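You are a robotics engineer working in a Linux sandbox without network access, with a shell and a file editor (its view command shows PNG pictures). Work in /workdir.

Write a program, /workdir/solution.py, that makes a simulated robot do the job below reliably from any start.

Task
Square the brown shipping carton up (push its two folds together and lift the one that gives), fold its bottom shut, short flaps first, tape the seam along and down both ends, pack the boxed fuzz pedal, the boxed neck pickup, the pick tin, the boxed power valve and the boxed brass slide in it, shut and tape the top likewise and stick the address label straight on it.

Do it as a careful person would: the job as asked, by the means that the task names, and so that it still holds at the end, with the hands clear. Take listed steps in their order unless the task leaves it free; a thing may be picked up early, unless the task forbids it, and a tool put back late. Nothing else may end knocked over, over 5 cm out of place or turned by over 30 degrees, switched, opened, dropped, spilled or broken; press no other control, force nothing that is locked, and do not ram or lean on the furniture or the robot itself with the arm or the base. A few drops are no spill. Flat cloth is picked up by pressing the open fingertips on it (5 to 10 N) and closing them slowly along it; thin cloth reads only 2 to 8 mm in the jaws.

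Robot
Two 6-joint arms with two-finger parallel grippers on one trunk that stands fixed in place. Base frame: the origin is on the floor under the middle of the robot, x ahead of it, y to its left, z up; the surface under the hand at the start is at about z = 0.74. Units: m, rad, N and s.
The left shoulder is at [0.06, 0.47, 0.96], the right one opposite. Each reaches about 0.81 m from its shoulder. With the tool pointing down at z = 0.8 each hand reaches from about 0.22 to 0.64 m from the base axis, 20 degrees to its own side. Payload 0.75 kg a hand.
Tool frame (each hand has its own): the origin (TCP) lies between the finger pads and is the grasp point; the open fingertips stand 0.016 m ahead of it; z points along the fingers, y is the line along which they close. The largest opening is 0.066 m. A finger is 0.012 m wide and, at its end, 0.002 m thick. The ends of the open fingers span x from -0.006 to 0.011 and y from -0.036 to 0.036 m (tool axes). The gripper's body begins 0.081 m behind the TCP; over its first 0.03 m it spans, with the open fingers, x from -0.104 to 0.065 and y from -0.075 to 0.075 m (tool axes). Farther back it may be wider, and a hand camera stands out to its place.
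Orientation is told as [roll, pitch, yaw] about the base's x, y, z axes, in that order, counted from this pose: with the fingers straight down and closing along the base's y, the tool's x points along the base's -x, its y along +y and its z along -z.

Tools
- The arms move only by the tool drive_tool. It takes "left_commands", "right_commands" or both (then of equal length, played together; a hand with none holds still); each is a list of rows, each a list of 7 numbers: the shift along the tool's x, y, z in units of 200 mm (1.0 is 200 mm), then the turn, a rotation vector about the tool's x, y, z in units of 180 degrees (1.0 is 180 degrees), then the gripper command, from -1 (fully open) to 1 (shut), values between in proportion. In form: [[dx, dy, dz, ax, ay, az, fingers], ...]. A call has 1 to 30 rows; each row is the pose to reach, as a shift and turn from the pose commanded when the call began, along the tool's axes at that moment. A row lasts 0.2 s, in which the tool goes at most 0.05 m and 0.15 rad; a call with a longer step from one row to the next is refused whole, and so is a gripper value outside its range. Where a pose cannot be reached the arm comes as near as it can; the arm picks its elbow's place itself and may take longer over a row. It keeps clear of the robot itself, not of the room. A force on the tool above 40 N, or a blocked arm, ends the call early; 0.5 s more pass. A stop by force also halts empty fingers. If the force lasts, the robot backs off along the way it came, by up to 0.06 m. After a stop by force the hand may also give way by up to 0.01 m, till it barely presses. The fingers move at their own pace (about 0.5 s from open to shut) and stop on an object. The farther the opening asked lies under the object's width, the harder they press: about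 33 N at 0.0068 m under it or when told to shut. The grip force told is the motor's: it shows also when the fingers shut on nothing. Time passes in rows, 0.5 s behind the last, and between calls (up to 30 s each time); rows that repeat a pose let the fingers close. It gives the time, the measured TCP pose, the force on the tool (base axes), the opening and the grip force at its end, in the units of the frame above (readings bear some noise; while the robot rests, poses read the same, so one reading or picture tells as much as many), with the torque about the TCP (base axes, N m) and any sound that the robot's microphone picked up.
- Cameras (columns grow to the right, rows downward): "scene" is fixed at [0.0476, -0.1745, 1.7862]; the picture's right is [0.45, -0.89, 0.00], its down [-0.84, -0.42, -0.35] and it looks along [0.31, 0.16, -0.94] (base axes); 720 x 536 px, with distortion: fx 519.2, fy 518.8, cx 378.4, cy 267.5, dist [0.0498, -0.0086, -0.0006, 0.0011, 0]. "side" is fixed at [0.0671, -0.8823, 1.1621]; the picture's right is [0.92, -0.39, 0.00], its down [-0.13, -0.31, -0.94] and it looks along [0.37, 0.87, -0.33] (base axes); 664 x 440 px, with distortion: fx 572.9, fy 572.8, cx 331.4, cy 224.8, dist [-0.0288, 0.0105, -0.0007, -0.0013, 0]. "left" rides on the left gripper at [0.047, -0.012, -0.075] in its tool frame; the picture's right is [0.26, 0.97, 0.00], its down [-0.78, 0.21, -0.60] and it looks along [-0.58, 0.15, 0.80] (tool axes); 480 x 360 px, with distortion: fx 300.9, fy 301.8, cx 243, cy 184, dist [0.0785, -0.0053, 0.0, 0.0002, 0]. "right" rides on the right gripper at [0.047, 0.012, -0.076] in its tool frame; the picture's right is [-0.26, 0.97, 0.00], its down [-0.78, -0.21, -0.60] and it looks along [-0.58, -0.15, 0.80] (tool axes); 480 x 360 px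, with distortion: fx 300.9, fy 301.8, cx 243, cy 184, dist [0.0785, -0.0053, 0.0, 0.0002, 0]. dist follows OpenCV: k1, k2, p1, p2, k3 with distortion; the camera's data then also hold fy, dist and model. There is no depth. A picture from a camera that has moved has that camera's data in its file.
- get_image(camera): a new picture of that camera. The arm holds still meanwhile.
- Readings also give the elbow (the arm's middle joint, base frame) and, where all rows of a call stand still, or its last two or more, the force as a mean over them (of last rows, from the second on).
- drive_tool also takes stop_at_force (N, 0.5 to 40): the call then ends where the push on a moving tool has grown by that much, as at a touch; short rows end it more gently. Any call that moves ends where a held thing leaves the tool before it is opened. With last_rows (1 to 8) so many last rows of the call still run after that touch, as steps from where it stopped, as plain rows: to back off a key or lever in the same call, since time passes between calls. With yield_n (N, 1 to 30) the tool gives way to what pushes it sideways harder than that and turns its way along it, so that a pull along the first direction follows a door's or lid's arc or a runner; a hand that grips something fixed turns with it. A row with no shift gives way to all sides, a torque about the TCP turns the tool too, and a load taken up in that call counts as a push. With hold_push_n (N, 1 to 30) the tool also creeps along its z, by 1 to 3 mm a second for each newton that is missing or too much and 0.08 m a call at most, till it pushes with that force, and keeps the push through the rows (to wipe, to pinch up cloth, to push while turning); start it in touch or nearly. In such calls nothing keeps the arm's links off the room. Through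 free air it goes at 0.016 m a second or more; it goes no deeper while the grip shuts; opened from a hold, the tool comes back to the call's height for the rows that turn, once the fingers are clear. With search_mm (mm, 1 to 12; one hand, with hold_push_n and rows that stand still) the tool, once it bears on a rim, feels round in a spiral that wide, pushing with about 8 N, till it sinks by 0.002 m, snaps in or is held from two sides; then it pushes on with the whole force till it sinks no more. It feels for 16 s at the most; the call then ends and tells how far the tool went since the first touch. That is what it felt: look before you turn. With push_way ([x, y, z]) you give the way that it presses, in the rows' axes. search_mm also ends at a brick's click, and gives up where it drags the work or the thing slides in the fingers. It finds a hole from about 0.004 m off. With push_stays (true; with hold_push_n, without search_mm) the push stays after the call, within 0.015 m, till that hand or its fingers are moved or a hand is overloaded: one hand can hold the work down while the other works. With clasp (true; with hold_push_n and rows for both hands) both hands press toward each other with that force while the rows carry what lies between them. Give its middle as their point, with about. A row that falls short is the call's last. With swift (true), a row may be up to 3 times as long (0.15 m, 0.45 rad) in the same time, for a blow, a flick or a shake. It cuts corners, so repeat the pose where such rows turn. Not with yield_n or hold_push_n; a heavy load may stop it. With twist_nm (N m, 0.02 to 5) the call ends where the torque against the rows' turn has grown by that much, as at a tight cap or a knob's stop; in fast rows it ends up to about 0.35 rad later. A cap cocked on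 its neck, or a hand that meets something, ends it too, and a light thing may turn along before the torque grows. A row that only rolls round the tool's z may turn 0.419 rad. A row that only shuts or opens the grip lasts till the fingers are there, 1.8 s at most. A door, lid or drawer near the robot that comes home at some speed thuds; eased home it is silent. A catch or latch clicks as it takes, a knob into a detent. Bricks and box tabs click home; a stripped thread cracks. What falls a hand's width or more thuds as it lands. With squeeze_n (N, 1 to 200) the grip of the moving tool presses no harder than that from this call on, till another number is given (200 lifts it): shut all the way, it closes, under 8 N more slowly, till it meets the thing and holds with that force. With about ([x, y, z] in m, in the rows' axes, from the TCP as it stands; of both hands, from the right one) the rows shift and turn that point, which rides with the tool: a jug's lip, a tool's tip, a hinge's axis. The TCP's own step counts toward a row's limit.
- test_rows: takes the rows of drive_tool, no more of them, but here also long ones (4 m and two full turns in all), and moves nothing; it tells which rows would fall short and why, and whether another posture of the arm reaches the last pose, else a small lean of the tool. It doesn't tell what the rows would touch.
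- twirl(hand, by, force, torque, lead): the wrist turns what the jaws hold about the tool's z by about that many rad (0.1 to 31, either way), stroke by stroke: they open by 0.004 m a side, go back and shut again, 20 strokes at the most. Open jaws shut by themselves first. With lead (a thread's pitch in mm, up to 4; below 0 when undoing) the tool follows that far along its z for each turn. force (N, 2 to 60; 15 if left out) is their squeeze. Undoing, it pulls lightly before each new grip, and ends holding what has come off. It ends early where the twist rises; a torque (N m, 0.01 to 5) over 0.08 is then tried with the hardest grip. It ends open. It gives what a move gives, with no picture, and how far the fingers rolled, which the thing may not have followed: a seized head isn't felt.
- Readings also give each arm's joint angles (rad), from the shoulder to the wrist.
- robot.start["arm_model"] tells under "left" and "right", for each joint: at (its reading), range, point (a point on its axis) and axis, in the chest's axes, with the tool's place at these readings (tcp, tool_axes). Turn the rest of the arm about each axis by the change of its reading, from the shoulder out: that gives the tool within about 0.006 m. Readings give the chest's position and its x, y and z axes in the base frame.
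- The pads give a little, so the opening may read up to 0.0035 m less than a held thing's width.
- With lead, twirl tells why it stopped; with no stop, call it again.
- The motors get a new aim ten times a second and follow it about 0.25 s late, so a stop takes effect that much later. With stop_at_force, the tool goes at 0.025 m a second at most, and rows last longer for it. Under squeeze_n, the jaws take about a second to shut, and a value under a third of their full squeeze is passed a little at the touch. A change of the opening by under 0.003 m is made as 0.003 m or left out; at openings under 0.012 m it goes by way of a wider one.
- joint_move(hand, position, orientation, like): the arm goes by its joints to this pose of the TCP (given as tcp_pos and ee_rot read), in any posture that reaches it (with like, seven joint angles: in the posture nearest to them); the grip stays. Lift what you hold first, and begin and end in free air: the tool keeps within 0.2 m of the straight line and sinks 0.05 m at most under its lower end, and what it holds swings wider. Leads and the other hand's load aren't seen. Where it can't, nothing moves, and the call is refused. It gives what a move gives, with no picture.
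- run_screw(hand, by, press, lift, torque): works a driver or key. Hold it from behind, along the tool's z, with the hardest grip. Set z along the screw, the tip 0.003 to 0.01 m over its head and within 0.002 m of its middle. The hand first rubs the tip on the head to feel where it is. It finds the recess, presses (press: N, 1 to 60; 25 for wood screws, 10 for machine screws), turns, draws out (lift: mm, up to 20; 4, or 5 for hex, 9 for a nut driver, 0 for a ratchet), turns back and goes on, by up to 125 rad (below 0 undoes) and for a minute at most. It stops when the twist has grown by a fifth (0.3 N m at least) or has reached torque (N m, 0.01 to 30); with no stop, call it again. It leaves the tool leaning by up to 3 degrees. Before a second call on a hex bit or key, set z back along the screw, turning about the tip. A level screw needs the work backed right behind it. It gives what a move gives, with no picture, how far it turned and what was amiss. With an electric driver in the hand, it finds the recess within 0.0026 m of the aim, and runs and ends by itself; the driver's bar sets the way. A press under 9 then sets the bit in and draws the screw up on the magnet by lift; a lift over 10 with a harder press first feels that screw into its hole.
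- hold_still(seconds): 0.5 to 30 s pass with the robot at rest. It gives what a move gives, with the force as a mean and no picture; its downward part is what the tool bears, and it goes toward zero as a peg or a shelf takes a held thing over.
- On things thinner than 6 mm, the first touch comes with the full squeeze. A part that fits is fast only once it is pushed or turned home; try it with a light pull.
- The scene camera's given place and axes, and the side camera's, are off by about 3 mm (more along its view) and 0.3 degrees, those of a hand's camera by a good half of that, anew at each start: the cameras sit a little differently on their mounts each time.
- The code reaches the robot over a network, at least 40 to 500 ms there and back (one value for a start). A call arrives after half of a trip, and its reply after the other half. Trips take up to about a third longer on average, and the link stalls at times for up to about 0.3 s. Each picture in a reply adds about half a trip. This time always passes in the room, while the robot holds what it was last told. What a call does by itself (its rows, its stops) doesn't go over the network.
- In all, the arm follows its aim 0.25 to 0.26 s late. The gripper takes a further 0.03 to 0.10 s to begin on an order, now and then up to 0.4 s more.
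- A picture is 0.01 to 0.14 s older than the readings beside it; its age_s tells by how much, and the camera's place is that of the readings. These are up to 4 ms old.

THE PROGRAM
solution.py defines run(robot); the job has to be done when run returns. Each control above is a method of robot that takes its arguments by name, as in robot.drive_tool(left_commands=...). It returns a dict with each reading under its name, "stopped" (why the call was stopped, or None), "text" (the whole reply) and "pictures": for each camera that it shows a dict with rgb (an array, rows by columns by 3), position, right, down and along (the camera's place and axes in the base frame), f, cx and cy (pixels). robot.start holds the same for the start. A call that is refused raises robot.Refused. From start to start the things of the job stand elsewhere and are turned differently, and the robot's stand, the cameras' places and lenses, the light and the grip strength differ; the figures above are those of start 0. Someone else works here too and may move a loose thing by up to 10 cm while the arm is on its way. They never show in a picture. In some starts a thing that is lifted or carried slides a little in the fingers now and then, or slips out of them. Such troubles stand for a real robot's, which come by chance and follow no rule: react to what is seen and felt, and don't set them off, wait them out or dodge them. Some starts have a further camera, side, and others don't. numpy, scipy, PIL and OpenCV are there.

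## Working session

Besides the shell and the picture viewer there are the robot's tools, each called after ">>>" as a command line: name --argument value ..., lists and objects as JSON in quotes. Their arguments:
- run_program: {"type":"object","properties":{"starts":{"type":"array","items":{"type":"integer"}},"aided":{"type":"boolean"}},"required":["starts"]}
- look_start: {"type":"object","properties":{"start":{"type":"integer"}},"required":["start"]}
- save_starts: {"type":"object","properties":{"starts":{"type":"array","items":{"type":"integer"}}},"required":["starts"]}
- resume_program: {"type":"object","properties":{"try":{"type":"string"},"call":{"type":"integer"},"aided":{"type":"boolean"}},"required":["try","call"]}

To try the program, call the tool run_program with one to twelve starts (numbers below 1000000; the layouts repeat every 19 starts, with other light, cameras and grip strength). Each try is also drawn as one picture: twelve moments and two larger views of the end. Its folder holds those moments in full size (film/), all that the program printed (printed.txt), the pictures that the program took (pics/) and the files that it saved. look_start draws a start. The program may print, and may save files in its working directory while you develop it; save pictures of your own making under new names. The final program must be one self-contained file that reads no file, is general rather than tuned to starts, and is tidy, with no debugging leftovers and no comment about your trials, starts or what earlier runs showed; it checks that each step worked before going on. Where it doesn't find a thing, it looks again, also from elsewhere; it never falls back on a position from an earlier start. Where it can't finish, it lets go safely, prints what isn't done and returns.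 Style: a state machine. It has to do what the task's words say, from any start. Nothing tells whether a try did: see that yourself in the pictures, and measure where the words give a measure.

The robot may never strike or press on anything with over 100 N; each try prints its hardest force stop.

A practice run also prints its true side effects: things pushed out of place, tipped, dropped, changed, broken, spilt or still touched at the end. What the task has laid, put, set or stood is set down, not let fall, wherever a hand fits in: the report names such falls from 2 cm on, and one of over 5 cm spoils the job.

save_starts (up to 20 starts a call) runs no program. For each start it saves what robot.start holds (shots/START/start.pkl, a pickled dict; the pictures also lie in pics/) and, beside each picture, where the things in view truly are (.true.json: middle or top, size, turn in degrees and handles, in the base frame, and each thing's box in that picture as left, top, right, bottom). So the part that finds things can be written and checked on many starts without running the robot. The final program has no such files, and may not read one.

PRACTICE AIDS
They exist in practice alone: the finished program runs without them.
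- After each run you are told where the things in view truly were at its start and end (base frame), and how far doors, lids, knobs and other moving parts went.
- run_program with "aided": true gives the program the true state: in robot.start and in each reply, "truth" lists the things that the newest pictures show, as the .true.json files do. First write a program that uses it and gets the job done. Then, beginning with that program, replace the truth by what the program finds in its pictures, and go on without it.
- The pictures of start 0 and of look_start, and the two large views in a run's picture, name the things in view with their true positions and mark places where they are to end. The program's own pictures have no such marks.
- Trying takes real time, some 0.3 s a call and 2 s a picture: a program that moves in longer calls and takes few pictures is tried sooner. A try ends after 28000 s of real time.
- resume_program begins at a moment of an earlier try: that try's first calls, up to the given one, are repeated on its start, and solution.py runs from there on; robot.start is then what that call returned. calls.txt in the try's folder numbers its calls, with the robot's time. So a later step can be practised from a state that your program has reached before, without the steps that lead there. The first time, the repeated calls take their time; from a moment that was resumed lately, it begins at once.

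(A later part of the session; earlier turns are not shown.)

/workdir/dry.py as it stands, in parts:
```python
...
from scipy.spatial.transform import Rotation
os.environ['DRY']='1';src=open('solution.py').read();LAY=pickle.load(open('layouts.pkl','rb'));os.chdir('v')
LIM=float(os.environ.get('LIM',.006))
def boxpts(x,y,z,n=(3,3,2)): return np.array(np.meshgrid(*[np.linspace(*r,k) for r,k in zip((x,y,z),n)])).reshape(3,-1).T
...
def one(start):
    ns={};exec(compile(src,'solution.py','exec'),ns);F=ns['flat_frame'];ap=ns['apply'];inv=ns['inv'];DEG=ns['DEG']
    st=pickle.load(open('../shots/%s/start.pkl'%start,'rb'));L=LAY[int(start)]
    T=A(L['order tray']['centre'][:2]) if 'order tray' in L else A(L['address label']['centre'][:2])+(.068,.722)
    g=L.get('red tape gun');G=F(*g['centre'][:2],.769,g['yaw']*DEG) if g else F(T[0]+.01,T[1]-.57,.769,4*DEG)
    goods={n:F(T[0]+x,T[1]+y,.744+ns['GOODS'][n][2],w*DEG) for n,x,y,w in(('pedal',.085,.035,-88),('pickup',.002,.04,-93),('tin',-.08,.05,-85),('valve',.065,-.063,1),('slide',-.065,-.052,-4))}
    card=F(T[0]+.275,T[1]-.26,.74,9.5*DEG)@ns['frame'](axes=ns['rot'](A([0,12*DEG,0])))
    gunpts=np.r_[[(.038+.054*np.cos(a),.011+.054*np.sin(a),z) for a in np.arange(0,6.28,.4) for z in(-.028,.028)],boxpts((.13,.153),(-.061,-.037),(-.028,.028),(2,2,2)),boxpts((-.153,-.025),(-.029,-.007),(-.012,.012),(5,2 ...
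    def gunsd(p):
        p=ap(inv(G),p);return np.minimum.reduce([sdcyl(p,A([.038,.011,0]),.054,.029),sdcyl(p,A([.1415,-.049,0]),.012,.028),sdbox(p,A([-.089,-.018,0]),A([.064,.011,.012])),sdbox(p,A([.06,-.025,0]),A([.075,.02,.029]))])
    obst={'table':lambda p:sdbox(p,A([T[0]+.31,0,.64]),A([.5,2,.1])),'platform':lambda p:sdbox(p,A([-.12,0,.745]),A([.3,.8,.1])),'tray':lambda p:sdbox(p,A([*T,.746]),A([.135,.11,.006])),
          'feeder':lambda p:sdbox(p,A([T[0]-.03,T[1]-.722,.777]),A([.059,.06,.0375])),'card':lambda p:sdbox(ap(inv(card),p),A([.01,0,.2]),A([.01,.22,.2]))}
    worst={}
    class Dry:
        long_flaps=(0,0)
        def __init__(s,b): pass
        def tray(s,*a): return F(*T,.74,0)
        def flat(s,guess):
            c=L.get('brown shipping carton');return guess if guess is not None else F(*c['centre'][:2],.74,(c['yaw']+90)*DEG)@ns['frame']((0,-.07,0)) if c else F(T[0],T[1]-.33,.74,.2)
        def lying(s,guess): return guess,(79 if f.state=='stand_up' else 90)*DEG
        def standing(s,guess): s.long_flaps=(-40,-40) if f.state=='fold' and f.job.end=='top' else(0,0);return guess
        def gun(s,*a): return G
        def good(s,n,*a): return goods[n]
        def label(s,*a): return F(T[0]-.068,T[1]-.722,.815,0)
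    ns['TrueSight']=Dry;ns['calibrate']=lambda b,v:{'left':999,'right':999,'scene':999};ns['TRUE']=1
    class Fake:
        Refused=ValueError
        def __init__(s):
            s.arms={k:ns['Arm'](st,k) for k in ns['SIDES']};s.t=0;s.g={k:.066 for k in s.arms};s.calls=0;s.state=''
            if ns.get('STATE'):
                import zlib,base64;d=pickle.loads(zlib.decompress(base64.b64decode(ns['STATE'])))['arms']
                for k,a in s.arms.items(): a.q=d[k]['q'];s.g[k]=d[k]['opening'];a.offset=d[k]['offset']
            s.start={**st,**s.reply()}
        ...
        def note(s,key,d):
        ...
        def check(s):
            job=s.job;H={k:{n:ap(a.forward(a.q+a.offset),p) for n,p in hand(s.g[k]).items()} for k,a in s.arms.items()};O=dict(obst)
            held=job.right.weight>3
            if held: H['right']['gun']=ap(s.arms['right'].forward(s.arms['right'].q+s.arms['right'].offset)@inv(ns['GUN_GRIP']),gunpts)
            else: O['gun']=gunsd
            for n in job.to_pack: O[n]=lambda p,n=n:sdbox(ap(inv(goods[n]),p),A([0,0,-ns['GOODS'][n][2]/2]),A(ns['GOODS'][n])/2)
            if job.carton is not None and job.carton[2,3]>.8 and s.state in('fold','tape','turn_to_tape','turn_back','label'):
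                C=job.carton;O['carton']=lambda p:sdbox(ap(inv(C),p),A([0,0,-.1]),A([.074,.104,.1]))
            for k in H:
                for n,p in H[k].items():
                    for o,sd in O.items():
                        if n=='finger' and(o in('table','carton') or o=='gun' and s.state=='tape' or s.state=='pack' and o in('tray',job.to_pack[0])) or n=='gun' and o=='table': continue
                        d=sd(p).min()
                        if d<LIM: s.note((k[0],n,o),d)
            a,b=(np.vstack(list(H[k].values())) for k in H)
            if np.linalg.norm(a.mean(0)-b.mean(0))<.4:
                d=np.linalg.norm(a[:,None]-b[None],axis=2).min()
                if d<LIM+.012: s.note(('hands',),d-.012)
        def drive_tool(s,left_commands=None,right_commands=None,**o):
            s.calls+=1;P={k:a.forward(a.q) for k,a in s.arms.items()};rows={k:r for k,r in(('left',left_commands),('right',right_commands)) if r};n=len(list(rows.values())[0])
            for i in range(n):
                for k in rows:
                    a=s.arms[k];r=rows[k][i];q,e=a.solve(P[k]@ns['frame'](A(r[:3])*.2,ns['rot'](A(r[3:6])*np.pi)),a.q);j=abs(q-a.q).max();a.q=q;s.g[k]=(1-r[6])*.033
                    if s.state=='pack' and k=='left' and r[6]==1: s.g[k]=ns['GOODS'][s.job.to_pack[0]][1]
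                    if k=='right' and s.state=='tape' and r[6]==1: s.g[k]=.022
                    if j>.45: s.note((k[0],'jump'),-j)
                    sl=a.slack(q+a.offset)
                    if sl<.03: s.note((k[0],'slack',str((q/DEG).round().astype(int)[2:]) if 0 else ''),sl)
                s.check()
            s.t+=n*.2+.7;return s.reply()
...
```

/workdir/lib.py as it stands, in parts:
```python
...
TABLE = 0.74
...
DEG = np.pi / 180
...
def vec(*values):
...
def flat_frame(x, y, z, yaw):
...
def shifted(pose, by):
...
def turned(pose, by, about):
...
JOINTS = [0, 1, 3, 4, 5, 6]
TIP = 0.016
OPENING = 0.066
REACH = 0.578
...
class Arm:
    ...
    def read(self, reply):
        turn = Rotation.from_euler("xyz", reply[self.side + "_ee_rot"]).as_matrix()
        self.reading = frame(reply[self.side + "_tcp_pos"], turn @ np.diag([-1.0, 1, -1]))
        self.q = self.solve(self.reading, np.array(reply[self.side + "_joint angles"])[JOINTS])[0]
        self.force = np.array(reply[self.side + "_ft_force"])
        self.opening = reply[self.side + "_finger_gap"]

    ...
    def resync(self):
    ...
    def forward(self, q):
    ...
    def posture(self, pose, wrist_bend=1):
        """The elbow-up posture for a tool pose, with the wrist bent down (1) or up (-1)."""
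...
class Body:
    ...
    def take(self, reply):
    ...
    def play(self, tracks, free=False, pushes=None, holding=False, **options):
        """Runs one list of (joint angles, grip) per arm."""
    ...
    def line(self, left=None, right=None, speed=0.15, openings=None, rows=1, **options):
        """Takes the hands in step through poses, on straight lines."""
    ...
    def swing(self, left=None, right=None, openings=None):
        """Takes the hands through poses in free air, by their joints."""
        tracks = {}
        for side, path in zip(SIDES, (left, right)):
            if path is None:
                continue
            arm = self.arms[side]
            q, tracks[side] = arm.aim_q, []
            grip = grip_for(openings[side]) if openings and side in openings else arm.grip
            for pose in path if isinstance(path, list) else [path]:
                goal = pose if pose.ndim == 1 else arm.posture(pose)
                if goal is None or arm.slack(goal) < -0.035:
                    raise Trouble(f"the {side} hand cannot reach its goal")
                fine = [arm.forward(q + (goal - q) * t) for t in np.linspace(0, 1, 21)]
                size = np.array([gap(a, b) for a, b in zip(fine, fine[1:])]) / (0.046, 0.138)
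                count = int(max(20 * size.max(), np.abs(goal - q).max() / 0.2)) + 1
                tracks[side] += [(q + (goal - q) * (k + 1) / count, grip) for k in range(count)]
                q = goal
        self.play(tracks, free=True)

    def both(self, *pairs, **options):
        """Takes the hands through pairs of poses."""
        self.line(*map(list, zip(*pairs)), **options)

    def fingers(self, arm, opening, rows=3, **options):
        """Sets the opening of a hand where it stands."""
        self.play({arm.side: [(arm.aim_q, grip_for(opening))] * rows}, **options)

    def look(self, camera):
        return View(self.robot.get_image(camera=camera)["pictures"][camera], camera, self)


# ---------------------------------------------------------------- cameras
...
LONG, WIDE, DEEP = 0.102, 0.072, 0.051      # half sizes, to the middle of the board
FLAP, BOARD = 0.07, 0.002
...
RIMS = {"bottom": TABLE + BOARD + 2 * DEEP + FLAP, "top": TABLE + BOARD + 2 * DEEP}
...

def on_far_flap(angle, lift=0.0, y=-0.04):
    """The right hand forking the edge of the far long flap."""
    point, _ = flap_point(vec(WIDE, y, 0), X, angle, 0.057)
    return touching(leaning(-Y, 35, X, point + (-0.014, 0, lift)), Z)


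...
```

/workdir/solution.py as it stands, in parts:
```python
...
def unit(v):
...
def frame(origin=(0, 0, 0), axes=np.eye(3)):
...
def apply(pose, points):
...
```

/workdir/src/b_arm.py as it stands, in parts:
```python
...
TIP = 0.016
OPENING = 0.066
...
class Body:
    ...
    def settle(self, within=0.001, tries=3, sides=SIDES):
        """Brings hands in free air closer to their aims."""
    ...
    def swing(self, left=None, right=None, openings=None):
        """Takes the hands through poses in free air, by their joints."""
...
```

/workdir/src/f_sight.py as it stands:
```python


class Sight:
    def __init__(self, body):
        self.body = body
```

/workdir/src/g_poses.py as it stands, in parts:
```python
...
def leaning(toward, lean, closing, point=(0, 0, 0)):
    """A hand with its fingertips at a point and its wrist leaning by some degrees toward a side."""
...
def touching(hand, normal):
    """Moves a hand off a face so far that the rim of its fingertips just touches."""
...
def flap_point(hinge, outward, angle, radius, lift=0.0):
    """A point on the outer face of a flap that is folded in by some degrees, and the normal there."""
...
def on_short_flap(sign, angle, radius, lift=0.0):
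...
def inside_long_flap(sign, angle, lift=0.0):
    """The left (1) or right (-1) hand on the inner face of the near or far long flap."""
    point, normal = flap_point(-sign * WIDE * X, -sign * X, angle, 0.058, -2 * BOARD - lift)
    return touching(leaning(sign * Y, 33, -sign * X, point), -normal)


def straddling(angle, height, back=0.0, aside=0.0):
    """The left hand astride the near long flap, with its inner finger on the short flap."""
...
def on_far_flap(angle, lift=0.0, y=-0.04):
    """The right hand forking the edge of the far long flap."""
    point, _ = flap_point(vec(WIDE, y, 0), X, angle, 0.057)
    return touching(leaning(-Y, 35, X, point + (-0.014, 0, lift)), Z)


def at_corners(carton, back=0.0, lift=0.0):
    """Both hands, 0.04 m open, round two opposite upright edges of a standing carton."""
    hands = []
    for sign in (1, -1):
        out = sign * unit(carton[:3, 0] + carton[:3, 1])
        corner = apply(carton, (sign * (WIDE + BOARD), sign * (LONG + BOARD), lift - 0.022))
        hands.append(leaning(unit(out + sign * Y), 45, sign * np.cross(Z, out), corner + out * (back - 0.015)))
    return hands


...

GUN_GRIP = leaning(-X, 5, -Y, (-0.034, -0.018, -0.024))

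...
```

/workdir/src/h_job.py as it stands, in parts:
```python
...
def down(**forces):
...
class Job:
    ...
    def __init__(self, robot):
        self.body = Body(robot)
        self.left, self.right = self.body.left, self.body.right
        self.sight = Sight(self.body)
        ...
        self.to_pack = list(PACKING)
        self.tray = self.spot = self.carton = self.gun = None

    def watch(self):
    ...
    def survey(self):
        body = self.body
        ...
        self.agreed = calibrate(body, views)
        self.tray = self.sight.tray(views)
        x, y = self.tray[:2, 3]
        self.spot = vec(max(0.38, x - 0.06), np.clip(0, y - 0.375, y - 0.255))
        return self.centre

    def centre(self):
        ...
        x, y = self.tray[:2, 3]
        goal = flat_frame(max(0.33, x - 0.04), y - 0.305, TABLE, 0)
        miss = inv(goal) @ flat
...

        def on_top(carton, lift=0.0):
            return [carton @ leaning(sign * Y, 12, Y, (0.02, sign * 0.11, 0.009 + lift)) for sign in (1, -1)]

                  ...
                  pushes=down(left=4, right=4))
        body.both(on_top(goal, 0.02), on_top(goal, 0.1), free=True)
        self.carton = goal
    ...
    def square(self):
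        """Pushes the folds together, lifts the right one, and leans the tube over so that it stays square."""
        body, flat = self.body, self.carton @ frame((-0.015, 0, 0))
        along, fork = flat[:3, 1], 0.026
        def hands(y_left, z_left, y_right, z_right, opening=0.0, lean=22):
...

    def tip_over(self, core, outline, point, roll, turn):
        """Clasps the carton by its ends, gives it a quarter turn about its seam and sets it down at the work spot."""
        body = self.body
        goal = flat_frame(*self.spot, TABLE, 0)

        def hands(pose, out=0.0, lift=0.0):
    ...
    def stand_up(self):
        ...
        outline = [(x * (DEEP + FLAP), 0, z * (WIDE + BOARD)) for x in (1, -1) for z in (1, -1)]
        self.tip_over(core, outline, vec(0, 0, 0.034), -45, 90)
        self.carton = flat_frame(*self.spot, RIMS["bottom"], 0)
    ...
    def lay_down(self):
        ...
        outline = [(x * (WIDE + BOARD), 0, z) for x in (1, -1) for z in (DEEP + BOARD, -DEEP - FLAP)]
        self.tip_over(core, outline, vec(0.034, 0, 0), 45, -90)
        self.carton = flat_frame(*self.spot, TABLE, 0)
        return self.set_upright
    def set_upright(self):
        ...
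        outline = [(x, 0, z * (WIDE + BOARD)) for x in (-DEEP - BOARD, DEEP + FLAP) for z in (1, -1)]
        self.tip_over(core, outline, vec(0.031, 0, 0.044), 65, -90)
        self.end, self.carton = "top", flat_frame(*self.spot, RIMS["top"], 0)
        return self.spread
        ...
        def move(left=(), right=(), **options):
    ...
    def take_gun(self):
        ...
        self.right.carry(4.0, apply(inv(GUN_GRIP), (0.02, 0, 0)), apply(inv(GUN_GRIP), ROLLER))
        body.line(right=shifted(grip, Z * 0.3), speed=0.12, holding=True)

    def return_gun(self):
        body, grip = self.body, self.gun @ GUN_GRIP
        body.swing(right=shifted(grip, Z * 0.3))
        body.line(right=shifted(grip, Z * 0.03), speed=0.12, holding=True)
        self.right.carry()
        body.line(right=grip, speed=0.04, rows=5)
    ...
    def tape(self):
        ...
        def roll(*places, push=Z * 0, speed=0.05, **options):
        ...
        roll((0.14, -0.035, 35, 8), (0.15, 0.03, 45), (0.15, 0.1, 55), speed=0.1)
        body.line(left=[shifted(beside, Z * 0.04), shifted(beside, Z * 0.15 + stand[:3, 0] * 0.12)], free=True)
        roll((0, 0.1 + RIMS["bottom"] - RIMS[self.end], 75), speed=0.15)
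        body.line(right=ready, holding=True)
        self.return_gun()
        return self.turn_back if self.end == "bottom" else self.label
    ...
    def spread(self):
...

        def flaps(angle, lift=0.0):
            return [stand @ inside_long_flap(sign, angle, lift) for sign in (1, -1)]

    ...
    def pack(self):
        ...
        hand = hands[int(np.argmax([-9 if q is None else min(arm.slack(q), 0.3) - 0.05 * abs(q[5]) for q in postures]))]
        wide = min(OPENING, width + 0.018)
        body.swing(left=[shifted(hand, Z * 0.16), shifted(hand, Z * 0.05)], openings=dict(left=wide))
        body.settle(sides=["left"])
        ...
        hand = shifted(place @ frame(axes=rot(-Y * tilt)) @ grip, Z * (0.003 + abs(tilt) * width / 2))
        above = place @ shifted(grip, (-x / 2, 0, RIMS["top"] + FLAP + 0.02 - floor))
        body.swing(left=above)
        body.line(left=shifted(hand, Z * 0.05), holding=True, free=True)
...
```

```bash
cd /workdir && python3 - <<'E'
s=open('dry.py').read()
s=s.replace("ns['TRUE']=1","ns['TRUE']=1;ns['STIFFNESS']*=1000")
open('dry.py','w').write(s)
s=open('src/h_job.py').read()
s=s.replace('''        self.tray = self.spot = self.carton = self.gun = None
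''','''        self.tray = self.spot = self.packing_spot = self.carton = self.gun = None
''')
s=s.replace('''        self.spot = vec(max(0.38, x - 0.06), np.clip(0, y - 0.375, y - 0.255))
''','''        self.spot = vec(max(0.38, x - 0.06), np.clip(0, y - 0.35, y - 0.255))
        self.packing_spot = vec(max(0.325, x - 0.11), min(0.06, y - 0.23))
''')
s=s.replace('''    def tip_over(self, core, outline, point, roll, turn):
        """Clasps the carton by its ends, gives it a quarter turn about its seam and sets it down at the work spot."""
        body = self.body
        goal = flat_frame(*self.spot, TABLE, 0)
''','''    def tip_over(self, core, outline, point, roll, turn, spot):
        """Clasps the carton by its ends, gives it a quarter turn about its seam and sets it down at a spot."""
        body = self.body
        goal = flat_frame(*spot, TABLE, 0)
''')
s=s.replace("-45, 90)","-45, 90, self.spot)").replace("45, -90)\n        self.carton","45, -90, self.spot)\n        self.carton").replace("65, -90)","65, -90, self.packing_spot)")
s=s.replace('''flat_frame(*self.spot, RIMS["top"], 0)''','''flat_frame(*self.packing_spot, RIMS["top"], 0)''')
s=s.replace('''        body.line(left=[shifted(beside, Z * 0.04), shifted(beside, Z * 0.15 + stand[:3, 0] * 0.12)], free=True)
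        roll((0, 0.1 + RIMS["bottom"] - RIMS[self.end], 75), speed=0.15)
        body.line(right=ready, holding=True)
''','''        body.line(left=[shifted(beside, Z * 0.04), shifted(beside, Z * 0.12 + stand[:3, 0] * 0.18)], free=True)
        roll((0.15, 0.1 + RIMS["bottom"] - RIMS[self.end], 55), speed=0.1)
''')
s=s.replace('''        above = place @ shifted(grip, (-x / 2, 0, RIMS["top"] + FLAP + 0.02 - floor))
''','''        above = place @ shifted(turned(grip, -X * 8 * DEG, Z * 0), (-x / 2, 0, RIMS["top"] + FLAP + 0.015 - floor))
''')
s=s.replace('''def flaps(angle, lift=0.0):
            return [stand @ inside_long_flap''','''def flaps(angle, lift=0.0):
            return [stand @ inside_long_flap''')
open('src/h_job.py','w').write(s)
s=open('src/g_poses.py').read()
s=s.replace('''    """The left (1) or right (-1) hand on the inner face of the near or far long flap."""
    point, normal = flap_point(-sign * WIDE * X, -sign * X, angle, 0.058, -2 * BOARD - lift)
    return touching(leaning(sign * Y, 33, -sign * X, point), -normal)''','''    """The left (1) or right (-1) hand on the inner face of the far or near long flap."""
    point, normal = flap_point(sign * WIDE * X, sign * X, angle, 0.058, -2 * BOARD - lift)
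    return touching(leaning(sign * Y, 33, -sign * X, point), -normal)''')
open('src/g_poses.py','w').write(s)
E
python3 build.py aid && time python3 dry.py 11 0 13 4 8 6
```

```text
start 11 [0.43  0.272] pack   File "solution.py", line 1100, in run
    try: state=state()
  File "solution.py", line 998, in pack
    body.line(left=shifted(hand, Z * 0.22), holding=True)
  File "solution.py", line 328, in line
    raise Trouble(f"the {side} hand cannot reach along its way")
Trouble: the left hand cannot reach along its way
 {'left': array([29., 48., 68.,  4., 70., 29.]), 'right': array([ 22., -15., 106.,   9.,  86., -69.])}
    square l-finger-tray 5@730
    fold l-rail-carton 2@848
    tape r-gun-carton -12@953
    lay_down r-jump -510@773
    set_upright r-rail-gun 1@778; r-rail-platform 6@781
start 0 [0.33  0.322] fold     move([shifted(on_short_flap(1, 55, 0.05, 0.02), Y * 0.06), shifted(straddling(near, 0.05), Y * 0.07),
          straddling(near, 0.045)], openings=dict(left=0.03), free=True)
  File "solution.py", line 821, in move
    body.line(*([stand @ hand for hand in path] or None for path in (left, right)), **options)
  File "solution.py", line 328, in line
    raise Trouble(f"the {side} hand cannot reach along its way")
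Trouble: the left hand cannot reach along its way
 {'left': array([ 40.,   9., 115.,  36.,  41.,  15.]), 'right': array([53., 30., 92., 30., 37., 32.])}
    square r-finger-gun -10@724; l-finger-tray 4@730
    fold l-rail-carton 2@848
    tape r-d405-platform -3@893; r-gun-platform -5@902; r-gun-carton -16@953
    lay_down r-jump -516@773
    set_upright r-rail-platform 6@781
    packT l-rail-platform -3@996
start 13 [0.43  0.222] fold     move([shifted(on_short_flap(1, 55, 0.05, 0.02), Y * 0.06), shifted(straddling(near, 0.05), Y * 0.07),
          straddling(near, 0.045)], openings=dict(left=0.03), free=True)
  File "solution.py", line 821, in move
    body.line(*([stand @ hand for hand in path] or None for path in (left, right)), **options)
  File "solution.py", line 328, in line
    raise Trouble(f"the {side} hand cannot reach along its way")
Trouble: the left hand cannot reach along its way
 {'left': array([ 47.,  17., 104.,  31.,  41.,  27.]), 'right': array([ 47.,  22., 106.,  37.,  34.,  19.])}
    centre l-slack- 23@701
    square l-finger-tray 4@732
    stand_up r-jump -524@773
    fold l-rail-carton 2@848
    tape r-gun-carton -12@953
    set_upright r-jump -451@663; l-rail-platform 4@781
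start 4 [0.48  0.322] turn_back   File "solution.py", line 876, in turn
    body.both(at_corners(goal, 0.03), at_corners(goal, 0.05, 0.12), free=True)
  File "solution.py", line 354, in both
    self.line(*map(list, zip(*pairs)), **options)
  File "solution.py", line 328, in line
    raise Trouble(f"the {side} hand cannot reach along its way")
Trouble: the left hand cannot reach along its way
 {'left': array([26., 45., 63., 47., 75., 63.]), 'right': array([ 45.,  10., 122.,  72.,  17., -71.])}
    survey r-slack- -85@674
    centre r-slack- -28@701
    square l-finger-tray 5@727
    fold l-rail-carton 2@848
    turn_to_tape l-slack- 14@871
    tape r-jump -453@937; r-gun-carton -19@953
start 8 [0.43  0.422] centre   File "solution.py", line 1100, in run
    try: state=state()
  File "solution.py", line 701, in centre
    body.swing(*on_top(flat, 0.12), openings=dict(left=0, right=0))
  File "solution.py", line 344, in swing
    raise Trouble(f"the {side} hand cannot reach its goal")
Trouble: the right hand cannot reach its goal
 {'left': array([  7., -18., 108.,  10.,  89., -84.]), 'right': array([ 34.,  -8.,  99.,   8.,  84., -57.])}
    survey r-slack- -106@674
start 6 [0.33  0.372] fold     move([shifted(on_short_flap(1, 55, 0.05, 0.02), Y * 0.06), shifted(straddling(near, 0.05), Y * 0.07),
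          straddling(near, 0.045)], openings=dict(left=0.03), free=True)
  File "solution.py", line 821, in move
    body.line(*([stand @ hand for hand in path] or None for path in (left, right)), **options)
  File "solution.py", line 328, in line
    raise Trouble(f"the {side} hand cannot reach along its way")
Trouble: the left hand cannot reach along its way
 {'left': array([ 40.,  10., 115.,  36.,  41.,  15.]), 'right': array([53., 30., 92., 30., 37., 32.])}
    survey r-slack- -25@674
    square r-finger-gun -2@724; l-finger-tray 4@730
    fold l-rail-carton 2@848
    tape r-d405-platform -1@893; r-gun-carton -13@953
    set_upright l-jump -531@773; r-rail-gun -3@777; r-rail-platform 3@781
    packT l-rail-platform -3@995
663 self.body.swing(*(leaning(sign * Y, 10, sign * X, (x - 0.06, y + sign * 0.33, 1.05)) for s
674 body.swing(*(leaning(Y, 0, Y, (0.27, sign * 0.58, 1.06)) for sign in (1, -1)),
701 body.swing(*on_top(flat, 0.12), openings=dict(left=0, right=0))
724 body.both(apart(0.01, -0.003), speed=0.03)
727 body.both(hands(FLAT + 0.008, low + 0.003, -FLAT - 0.007, high + 0.008, fork), speed=0.05,
730 body.settle(0.0007)
732 body.both(hands(FLAT - 0.002, low, -FLAT + 0.006, high, fork), speed=0.02)
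773 body.swing(*(arm.posture(hand, -1) for arm, hand in zip((self.left, self.right), hands(cor
777 body.settle()
778 body.both(hands(core), speed=0.03, pushes=squeeze(core, 2))
781 body.both(hands(tipped(1), lift=-0.002), speed=0.04, pushes=squeeze(goal, 6))
848 move([straddling(50, -0.006, aside=0.006)], rows=4, openings=dict(left=0.02))
871 body.swing(*at_corners(stand, 0.05, 0.06), openings=dict(left=0.04, right=0.04))
893 body.line(right=grip, speed=0.08, free=True)
902 body.line(right=shifted(grip, Z * 0.03), speed=0.12, holding=True)
937 body.swing(right=self.right.posture(ready, -1))
953 roll((0.1, top + 0.005, 42), (end + 0.002, top, 36), (end + 0.006, -0.008, 33, 8))
995 body.line(left=hand, speed=0.08, free=True)
996 body.settle(sides=["left"])
real	0m54.008s
user	0m53.495s
sys	0m0.575s
```

```bash
cd /workdir && python3 - <<'E'
def sub(f,*pairs):
    s=open(f).read()
    for a,b in zip(pairs[::2],pairs[1::2]):
        assert s.count(a)==1,(s.count(a),a)
        s=s.replace(a,b)
    open(f,'w').write(s)
open('ed.py','w').write('''def sub(f,*pairs):
    s=open(f).read()
    for a,b in zip(pairs[::2],pairs[1::2]):
        assert s.count(a)==1,(s.count(a),a)
        s=s.replace(a,b)
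    open(f,'w').write(s)
J='src/h_job.py';P='src/g_poses.py';B='src/b_arm.py';S='src/f_sight.py';AID='exp/aid.py'
''')
J='src/h_job.py';P='src/g_poses.py'
sub('dry.py',"src=open('solution.py').read();","src=open('solution.py').read().replace('trail = rubbing *','trail = 0 *');",
"boxpts((.13,.153),(-.061,-.037),(-.028,.028),(2,2,2))","[(.1415+.011*np.cos(a),-.049+.011*np.sin(a),z) for a in np.arange(0,6.28,.8) for z in(-.026,.026)]",
"if sl<.03:","if sl<.02 and s.state!='survey':")
sub(P,'''    point, _ = flap_point(vec(WIDE, y, 0), X, angle, 0.057)
    return touching(leaning(-Y, 35, X, point + (-0.014, 0, lift)), Z)''','''    point, _ = flap_point(vec(WIDE, y, 0), X, angle, 0.057)
    overhang = max(0, -0.013 * np.sin(angle * DEG))
    return touching(leaning(-Y, 35, X, point + (overhang - 0.014, 0, lift)), Z)''',
'''def at_corners(carton, back=0.0, lift=0.0):''','''def at_corners(carton, wide=0.0, back=0.0):''',
"lift - 0.022))","-0.022))",
'''        hands.append(leaning(unit(out + sign * Y), 45, sign * np.cross(Z, out), corner + out * (back - 0.015)))''',
'''        hand = leaning(unit(out + sign * Y), 45, sign * np.cross(Z, out), corner + out * (wide - 0.015))
        hands.append(hand @ frame((0, 0, -back)))''',
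"leaning(-X, 5, -Y, (-0.034, -0.018, -0.024))","leaning(-X, 2, -Y, (-0.036, -0.018, -0.024))")
sub(J,"max(0.325, x - 0.11)","max(0.335, x - 0.11)",
"        self.tray = self.sight.tray(views)\n","        self.tray, self.gun = self.sight.tray(views), self.sight.gun(None)\n",
"goal = flat_frame(max(0.33, x - 0.04), y - 0.305, TABLE, 0)","goal = flat_frame(max(0.325, self.gun[0, 3] - 0.03), y - 0.305, TABLE, 0)",
"leaning(sign * Y, 12, Y, (0.02, sign * 0.11, 0.009 + lift))","leaning(sign * Y, 22, Y, (0, sign * 0.11, 0.009 + lift))",
"on_top(flat, 0.12)","on_top(flat, 0.09)","on_top(goal, 0.1)","on_top(goal, 0.09)",
"body, flat = self.body, self.carton @ frame((-0.015, 0, 0))","body = self.body\n        flat = self.carton @ frame((np.clip(self.gun[0, 3] - 0.042 - self.carton[0, 3], -0.035, 0), 0, 0))",
"vec(0.031, 0, 0.044), 65, -90","vec(0.031, 0, 0.046), 60, -90",
'''        move([shifted(on_short_flap(1, 55, 0.05, 0.02), Y * 0.06), shifted(straddling(near, 0.05), Y * 0.07),
              straddling(near, 0.045)], openings=dict(left=0.03), free=True)
        body.settle(sides=["left"])
        move([straddling(near, -0.007)], speed=0.06, pushes=down(left=4))
''','''        aside = max(0, FLAP * np.sin(-near * DEG) - 0.007)
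        move([shifted(on_short_flap(1, 55, 0.05, 0.02), Y * 0.06), shifted(straddling(0, 0.05, 0, aside), Y * 0.07),
              straddling(0, 0.045 - aside / 6, 0, aside)], openings=dict(left=0.03), free=True)
        body.settle(sides=["left"])
        if aside:
            move([straddling(0, 0.048)], speed=0.06)
        move([straddling(0, -0.007)], speed=0.06, pushes=down(left=4))
''',
"at_corners(stand, 0.05, 0.06)","at_corners(stand, 0.025, 0.07)",
"at_corners(goal, 0.03), at_corners(goal, 0.05, 0.12)","at_corners(goal, 0.02), at_corners(goal, 0.02, 0.09)",
"body.line(right=shifted(grip, Z * 0.3), speed=0.12, holding=True)","body.line(right=[shifted(grip, by) for by in ((0.003, 0, 0.01), (0.025, 0, 0.04), (0.025, 0, 0.3))], speed=0.12,\n                  holding=True)",
'''        body.swing(right=shifted(grip, Z * 0.3))
        body.line(right=shifted(grip, Z * 0.03), speed=0.12, holding=True)
''','''        body.swing(right=shifted(grip, (0.025, 0, 0.3)))
        body.line(right=[shifted(grip, (0.025, 0, 0.04)), shifted(grip, (0.003, 0, 0.015))], speed=0.12, holding=True)
''',
"        wide = min(OPENING, width + 0.018)\n","""        if hand[0, 3] < 0.28 and abs(hand[0, 1]) > 0.7:
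            hand = turned(hand, Y * 8 * DEG, apply(hand, Z * TIP))
        wide = min(OPENING, width + 0.018)
""",
"[shifted(hand, Z * 0.16), shifted(hand, Z * 0.05)]","[shifted(hand, Z * 0.11), shifted(hand, Z * 0.05)]",
"body.line(left=shifted(hand, Z * 0.22), holding=True)","body.line(left=shifted(hand, Z * 0.08), holding=True)",
"body.swing(left=above)","body.swing(left=[shifted(above, Y * 0.2), above])",
)
E
python3 build.py aid && time python3 dry.py 11 0 13 4 8 6
```

```text
start 11 [0.43  0.272] dry ok: 592 s, 254 calls
    square l-finger-tray 3@729
    fold l-rail-carton 4@847
    tape r-gun-carton -2@960
    foldT l-rail-carton 4@847
    turn_to_tapeT r-cam-platform 0@878; r-jump -461@881
    tapeT r-gun-carton -2@960
start 0 [0.33  0.322] dry ok: 589 s, 254 calls
    square l-finger-tray 3@729; r-finger-gun 2@727
    fold l-rail-carton 4@847
    tape r-gun-carton -2@960; r-gun-platform -0@909
    foldT l-rail-carton 4@847
    turn_to_tapeT r-cam-platform 0@878; r-jump -498@881
    tapeT r-gun-carton -2@960; r-gun-platform -0@909
start 13 [0.43  0.222] dry ok: 594 s, 254 calls
    square l-finger-tray 3@729
    fold l-rail-carton 4@847
    tape r-gun-carton -2@960
    foldT l-rail-carton 4@847
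    turn_to_tapeT r-cam-platform 0@878
    tapeT r-gun-carton -2@960
start 4 [0.48  0.322] dry ok: 595 s, 254 calls
    square l-finger-tray 3@729
    fold l-rail-carton 4@847
    tape r-gun-carton -2@960
    foldT l-rail-carton 4@847
    tapeT r-gun-carton -2@960
start 8 [0.43  0.422] centre   File "solution.py", line 1109, in run
    try: state=state()
  File "solution.py", line 703, in centre
    body.swing(*on_top(flat, 0.09), openings=dict(left=0, right=0))
  File "solution.py", line 344, in swing
    raise Trouble(f"the {side} hand cannot reach its goal")
Trouble: the right hand cannot reach its goal
 {'left': array([  7., -18., 109.,  10.,  89., -83.]), 'right': array([ 34.,  -9.,  99.,   8.,  84., -57.])}
start 6 [0.33  0.372] dry ok: 595 s, 254 calls
    centre r-cam-platform -2@705
    square l-finger-tray 3@729
    fold l-rail-carton 4@847
    tape r-gun-carton -2@960
    foldT l-rail-carton 4@847
    turn_to_tapeT r-cam-platform 0@878; r-jump -513@881
    tapeT r-gun-carton -2@960
705 body.both(on_top(flat), speed=0.05, rows=4, pushes=down(left=4, right=4))
727 body.both(apart(0.01, -0.003), speed=0.03)
729 body.both(hands(FLAT + 0.01, low + 0.004, -FLAT - 0.01, high + 0.012), speed=0.05, free=Tr
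847 move([straddling(40, -0.006), straddling(52, -0.006)], speed=0.08, pushes=down(left=4))
878 body.both(at_corners(stand, 0.025), free=True)
881 body.both(*(at_corners(blend(stand, goal, share), -0.001) for share in np.linspace(0, 1, 9
909 body.line(right=[shifted(grip, (0.025, 0, 0.04)), shifted(grip, (0.003, 0, 0.015))], speed
960 roll((0.1, top + 0.005, 42), (end + 0.002, top, 36), (end + 0.006, -0.008, 33, 8))
real	1m8.626s
user	1m7.880s
sys	0m0.812s
```

```bash
cd /workdir && python3 - <<'E'
from ed import *
sub(P,"unit(out + sign * Y), 45,","unit(out + sign * Y), 38,")
sub(J,"[carton @ leaning(sign * Y, 22, Y, (0, sign * 0.11, 0.009 + lift)) for sign in (1, -1)]","[leaning(sign * Y, 24, Y, apply(carton, (0, sign * 0.115, 0.009 + lift))) for sign in (1, -1)]")
sub(B,'''                q = goal
        self.play(tracks, free=True)
''','''                q = goal
        self.play(tracks, free=True)
        for side, track in tracks.items():
            arm, goal = self.arms[side], track[-1][0]
            if np.abs(arm.q + arm.offset - goal).max() > 0.6:
                self.change_posture(arm, goal - arm.offset)

    def change_posture(self, arm, q):
        """Turns the wrist over where the arm has come to its goal in the other posture."""
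        pose = arm.forward(q)
        angles = Rotation.from_matrix(pose[:3, :3] @ TOOL_DOWN).as_euler("xyz")
        self.take(self.robot.joint_move(hand=arm.side, position=pose[:3, 3].tolist(), orientation=angles.tolist(),
                                        like=np.insert(q, 2, 0).tolist()))
        arm.resync()
''',"turn @ np.diag([-1.0, 1, -1]))","turn @ TOOL_DOWN)","TIP = 0.016\n","TOOL_DOWN = np.diag([-1.0, 1, -1])\nTIP = 0.016\n")
E
python3 build.py aid && python3 dry.py 0 8 | grep -v carton
```

```text
start 0 [0.33  0.322] dry ok: 588 s, 254 calls
    square l-finger-tray 3@742; r-finger-gun 2@740
    turn_to_tapeT r-jump -820@891
start 8 [0.43  0.422] square   File "solution.py", line 1122, in run
    try: state=state()
  File "solution.py", line 759, in square
    body.line(right=top, rows=5, pushes=dict(right=along - Z * 7))
  File "solution.py", line 329, in line
    raise Trouble(f"the {side} hand cannot reach along its way")
Trouble: the right hand cannot reach along its way
 {'left': array([ 25.,  37., 116.,  84.,  38., -49.]), 'right': array([50., 36., 68., 11., 64., 47.])}
    square l-finger-tray 3@742
740 body.both(apart(0.01, -0.003), speed=0.03)
742 body.both(hands(FLAT + 0.01, low + 0.004, -FLAT - 0.01, high + 0.012), speed=0.05, free=Tr
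860 move([straddling(40, -0.006), straddling(52, -0.006)], speed=0.08, pushes=down(left=4))
891 body.both(at_corners(stand, 0.025), free=True)
922 body.line(right=[shifted(grip, (0.025, 0, 0.04)), shifted(grip, (0.003, 0, 0.015))], speed
973 roll((0.1, top + 0.005, 42), (end + 0.002, top, 36), (end + 0.006, -0.008, 33, 8))
```

```bash
cd /workdir && python3 - <<'E'
from ed import *
sub(P,"unit(out + sign * Y), 38,","unit(out / 2 + sign * Y), 25,")
sub(J,"max(0.325, self.gun[0, 3] - 0.03)","max(0.325, x - 0.09)")
sub('dry.py',"if j>.45: s.note((k[0],'jump'),-j)","if abs(q[4])<.3 and not any(x.name=='swing' for x in traceback.extract_stack()): s.note((k[0],'q4'),abs(q[4])/DEG/1e3)",
"if d<LIM: s.note","if d<LIM-.004*(o=='carton')-.005*(o=='carton' and n=='gun')-.004*(o=='tray' and n=='finger'): s.note")
E
python3 build.py aid && (python3 dry.py 0 8 4 & python3 dry.py 13 6 2; wait)
```

```text
start 0 [0.33  0.322] dry ok: 587 s, 254 calls
    square r-finger-gun 2@740
    tape r-gun-platform -0@922
    tapeT r-gun-platform -0@922
start 8 [0.43  0.422] fold     try: state=state()
  File "solution.py", line 876, in fold
    body.line(right=[shifted(self.right.aim, Z * 0.09), stand @ on_far_flap(far - 8, 0.04),
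                     stand @ on_far_flap(far - 8, 0.03)], openings=dict(right=0.028), free=True)
  File "solution.py", line 329, in line
    raise Trouble(f"the {side} hand cannot reach along its way")
Trouble: the right hand cannot reach along its way
 {'left': array([ 43.,  11., 105.,  24.,  49.,  29.]), 'right': array([ 51.,  31.,  74.,  24.,  53., 130.])}
start 4 [0.48  0.322] dry ok: 594 s, 254 calls
740 body.both(apart(0.01, -0.003), speed=0.03)
922 body.line(right=[shifted(grip, (0.025, 0, 0.04)), shifted(grip, (0.003, 0, 0.015))], speed
start 13 [0.43  0.222] dry ok: 594 s, 254 calls
start 6 [0.33  0.372] dry ok: 592 s, 254 calls
start 2 [0.38  0.222] dry ok: 593 s, 254 calls
```

```bash
cd /workdir && python3 - <<'E'
from ed import *
sub(J,"y - 0.35, y - 0.255","y - 0.375, y - 0.255")
sub(P,"def on_far_flap(angle, lift=0.0, y=-0.04)","def on_far_flap(angle, lift=0.0, y=-0.05)")
E
python3 build.py aid && (python3 dry.py 8 & python3 dry.py 10; wait)
```

```text
start 10 [0.43  0.372] dry ok: 591 s, 254 calls
start 8 [0.43  0.422] dry ok: 605 s, 254 calls
```

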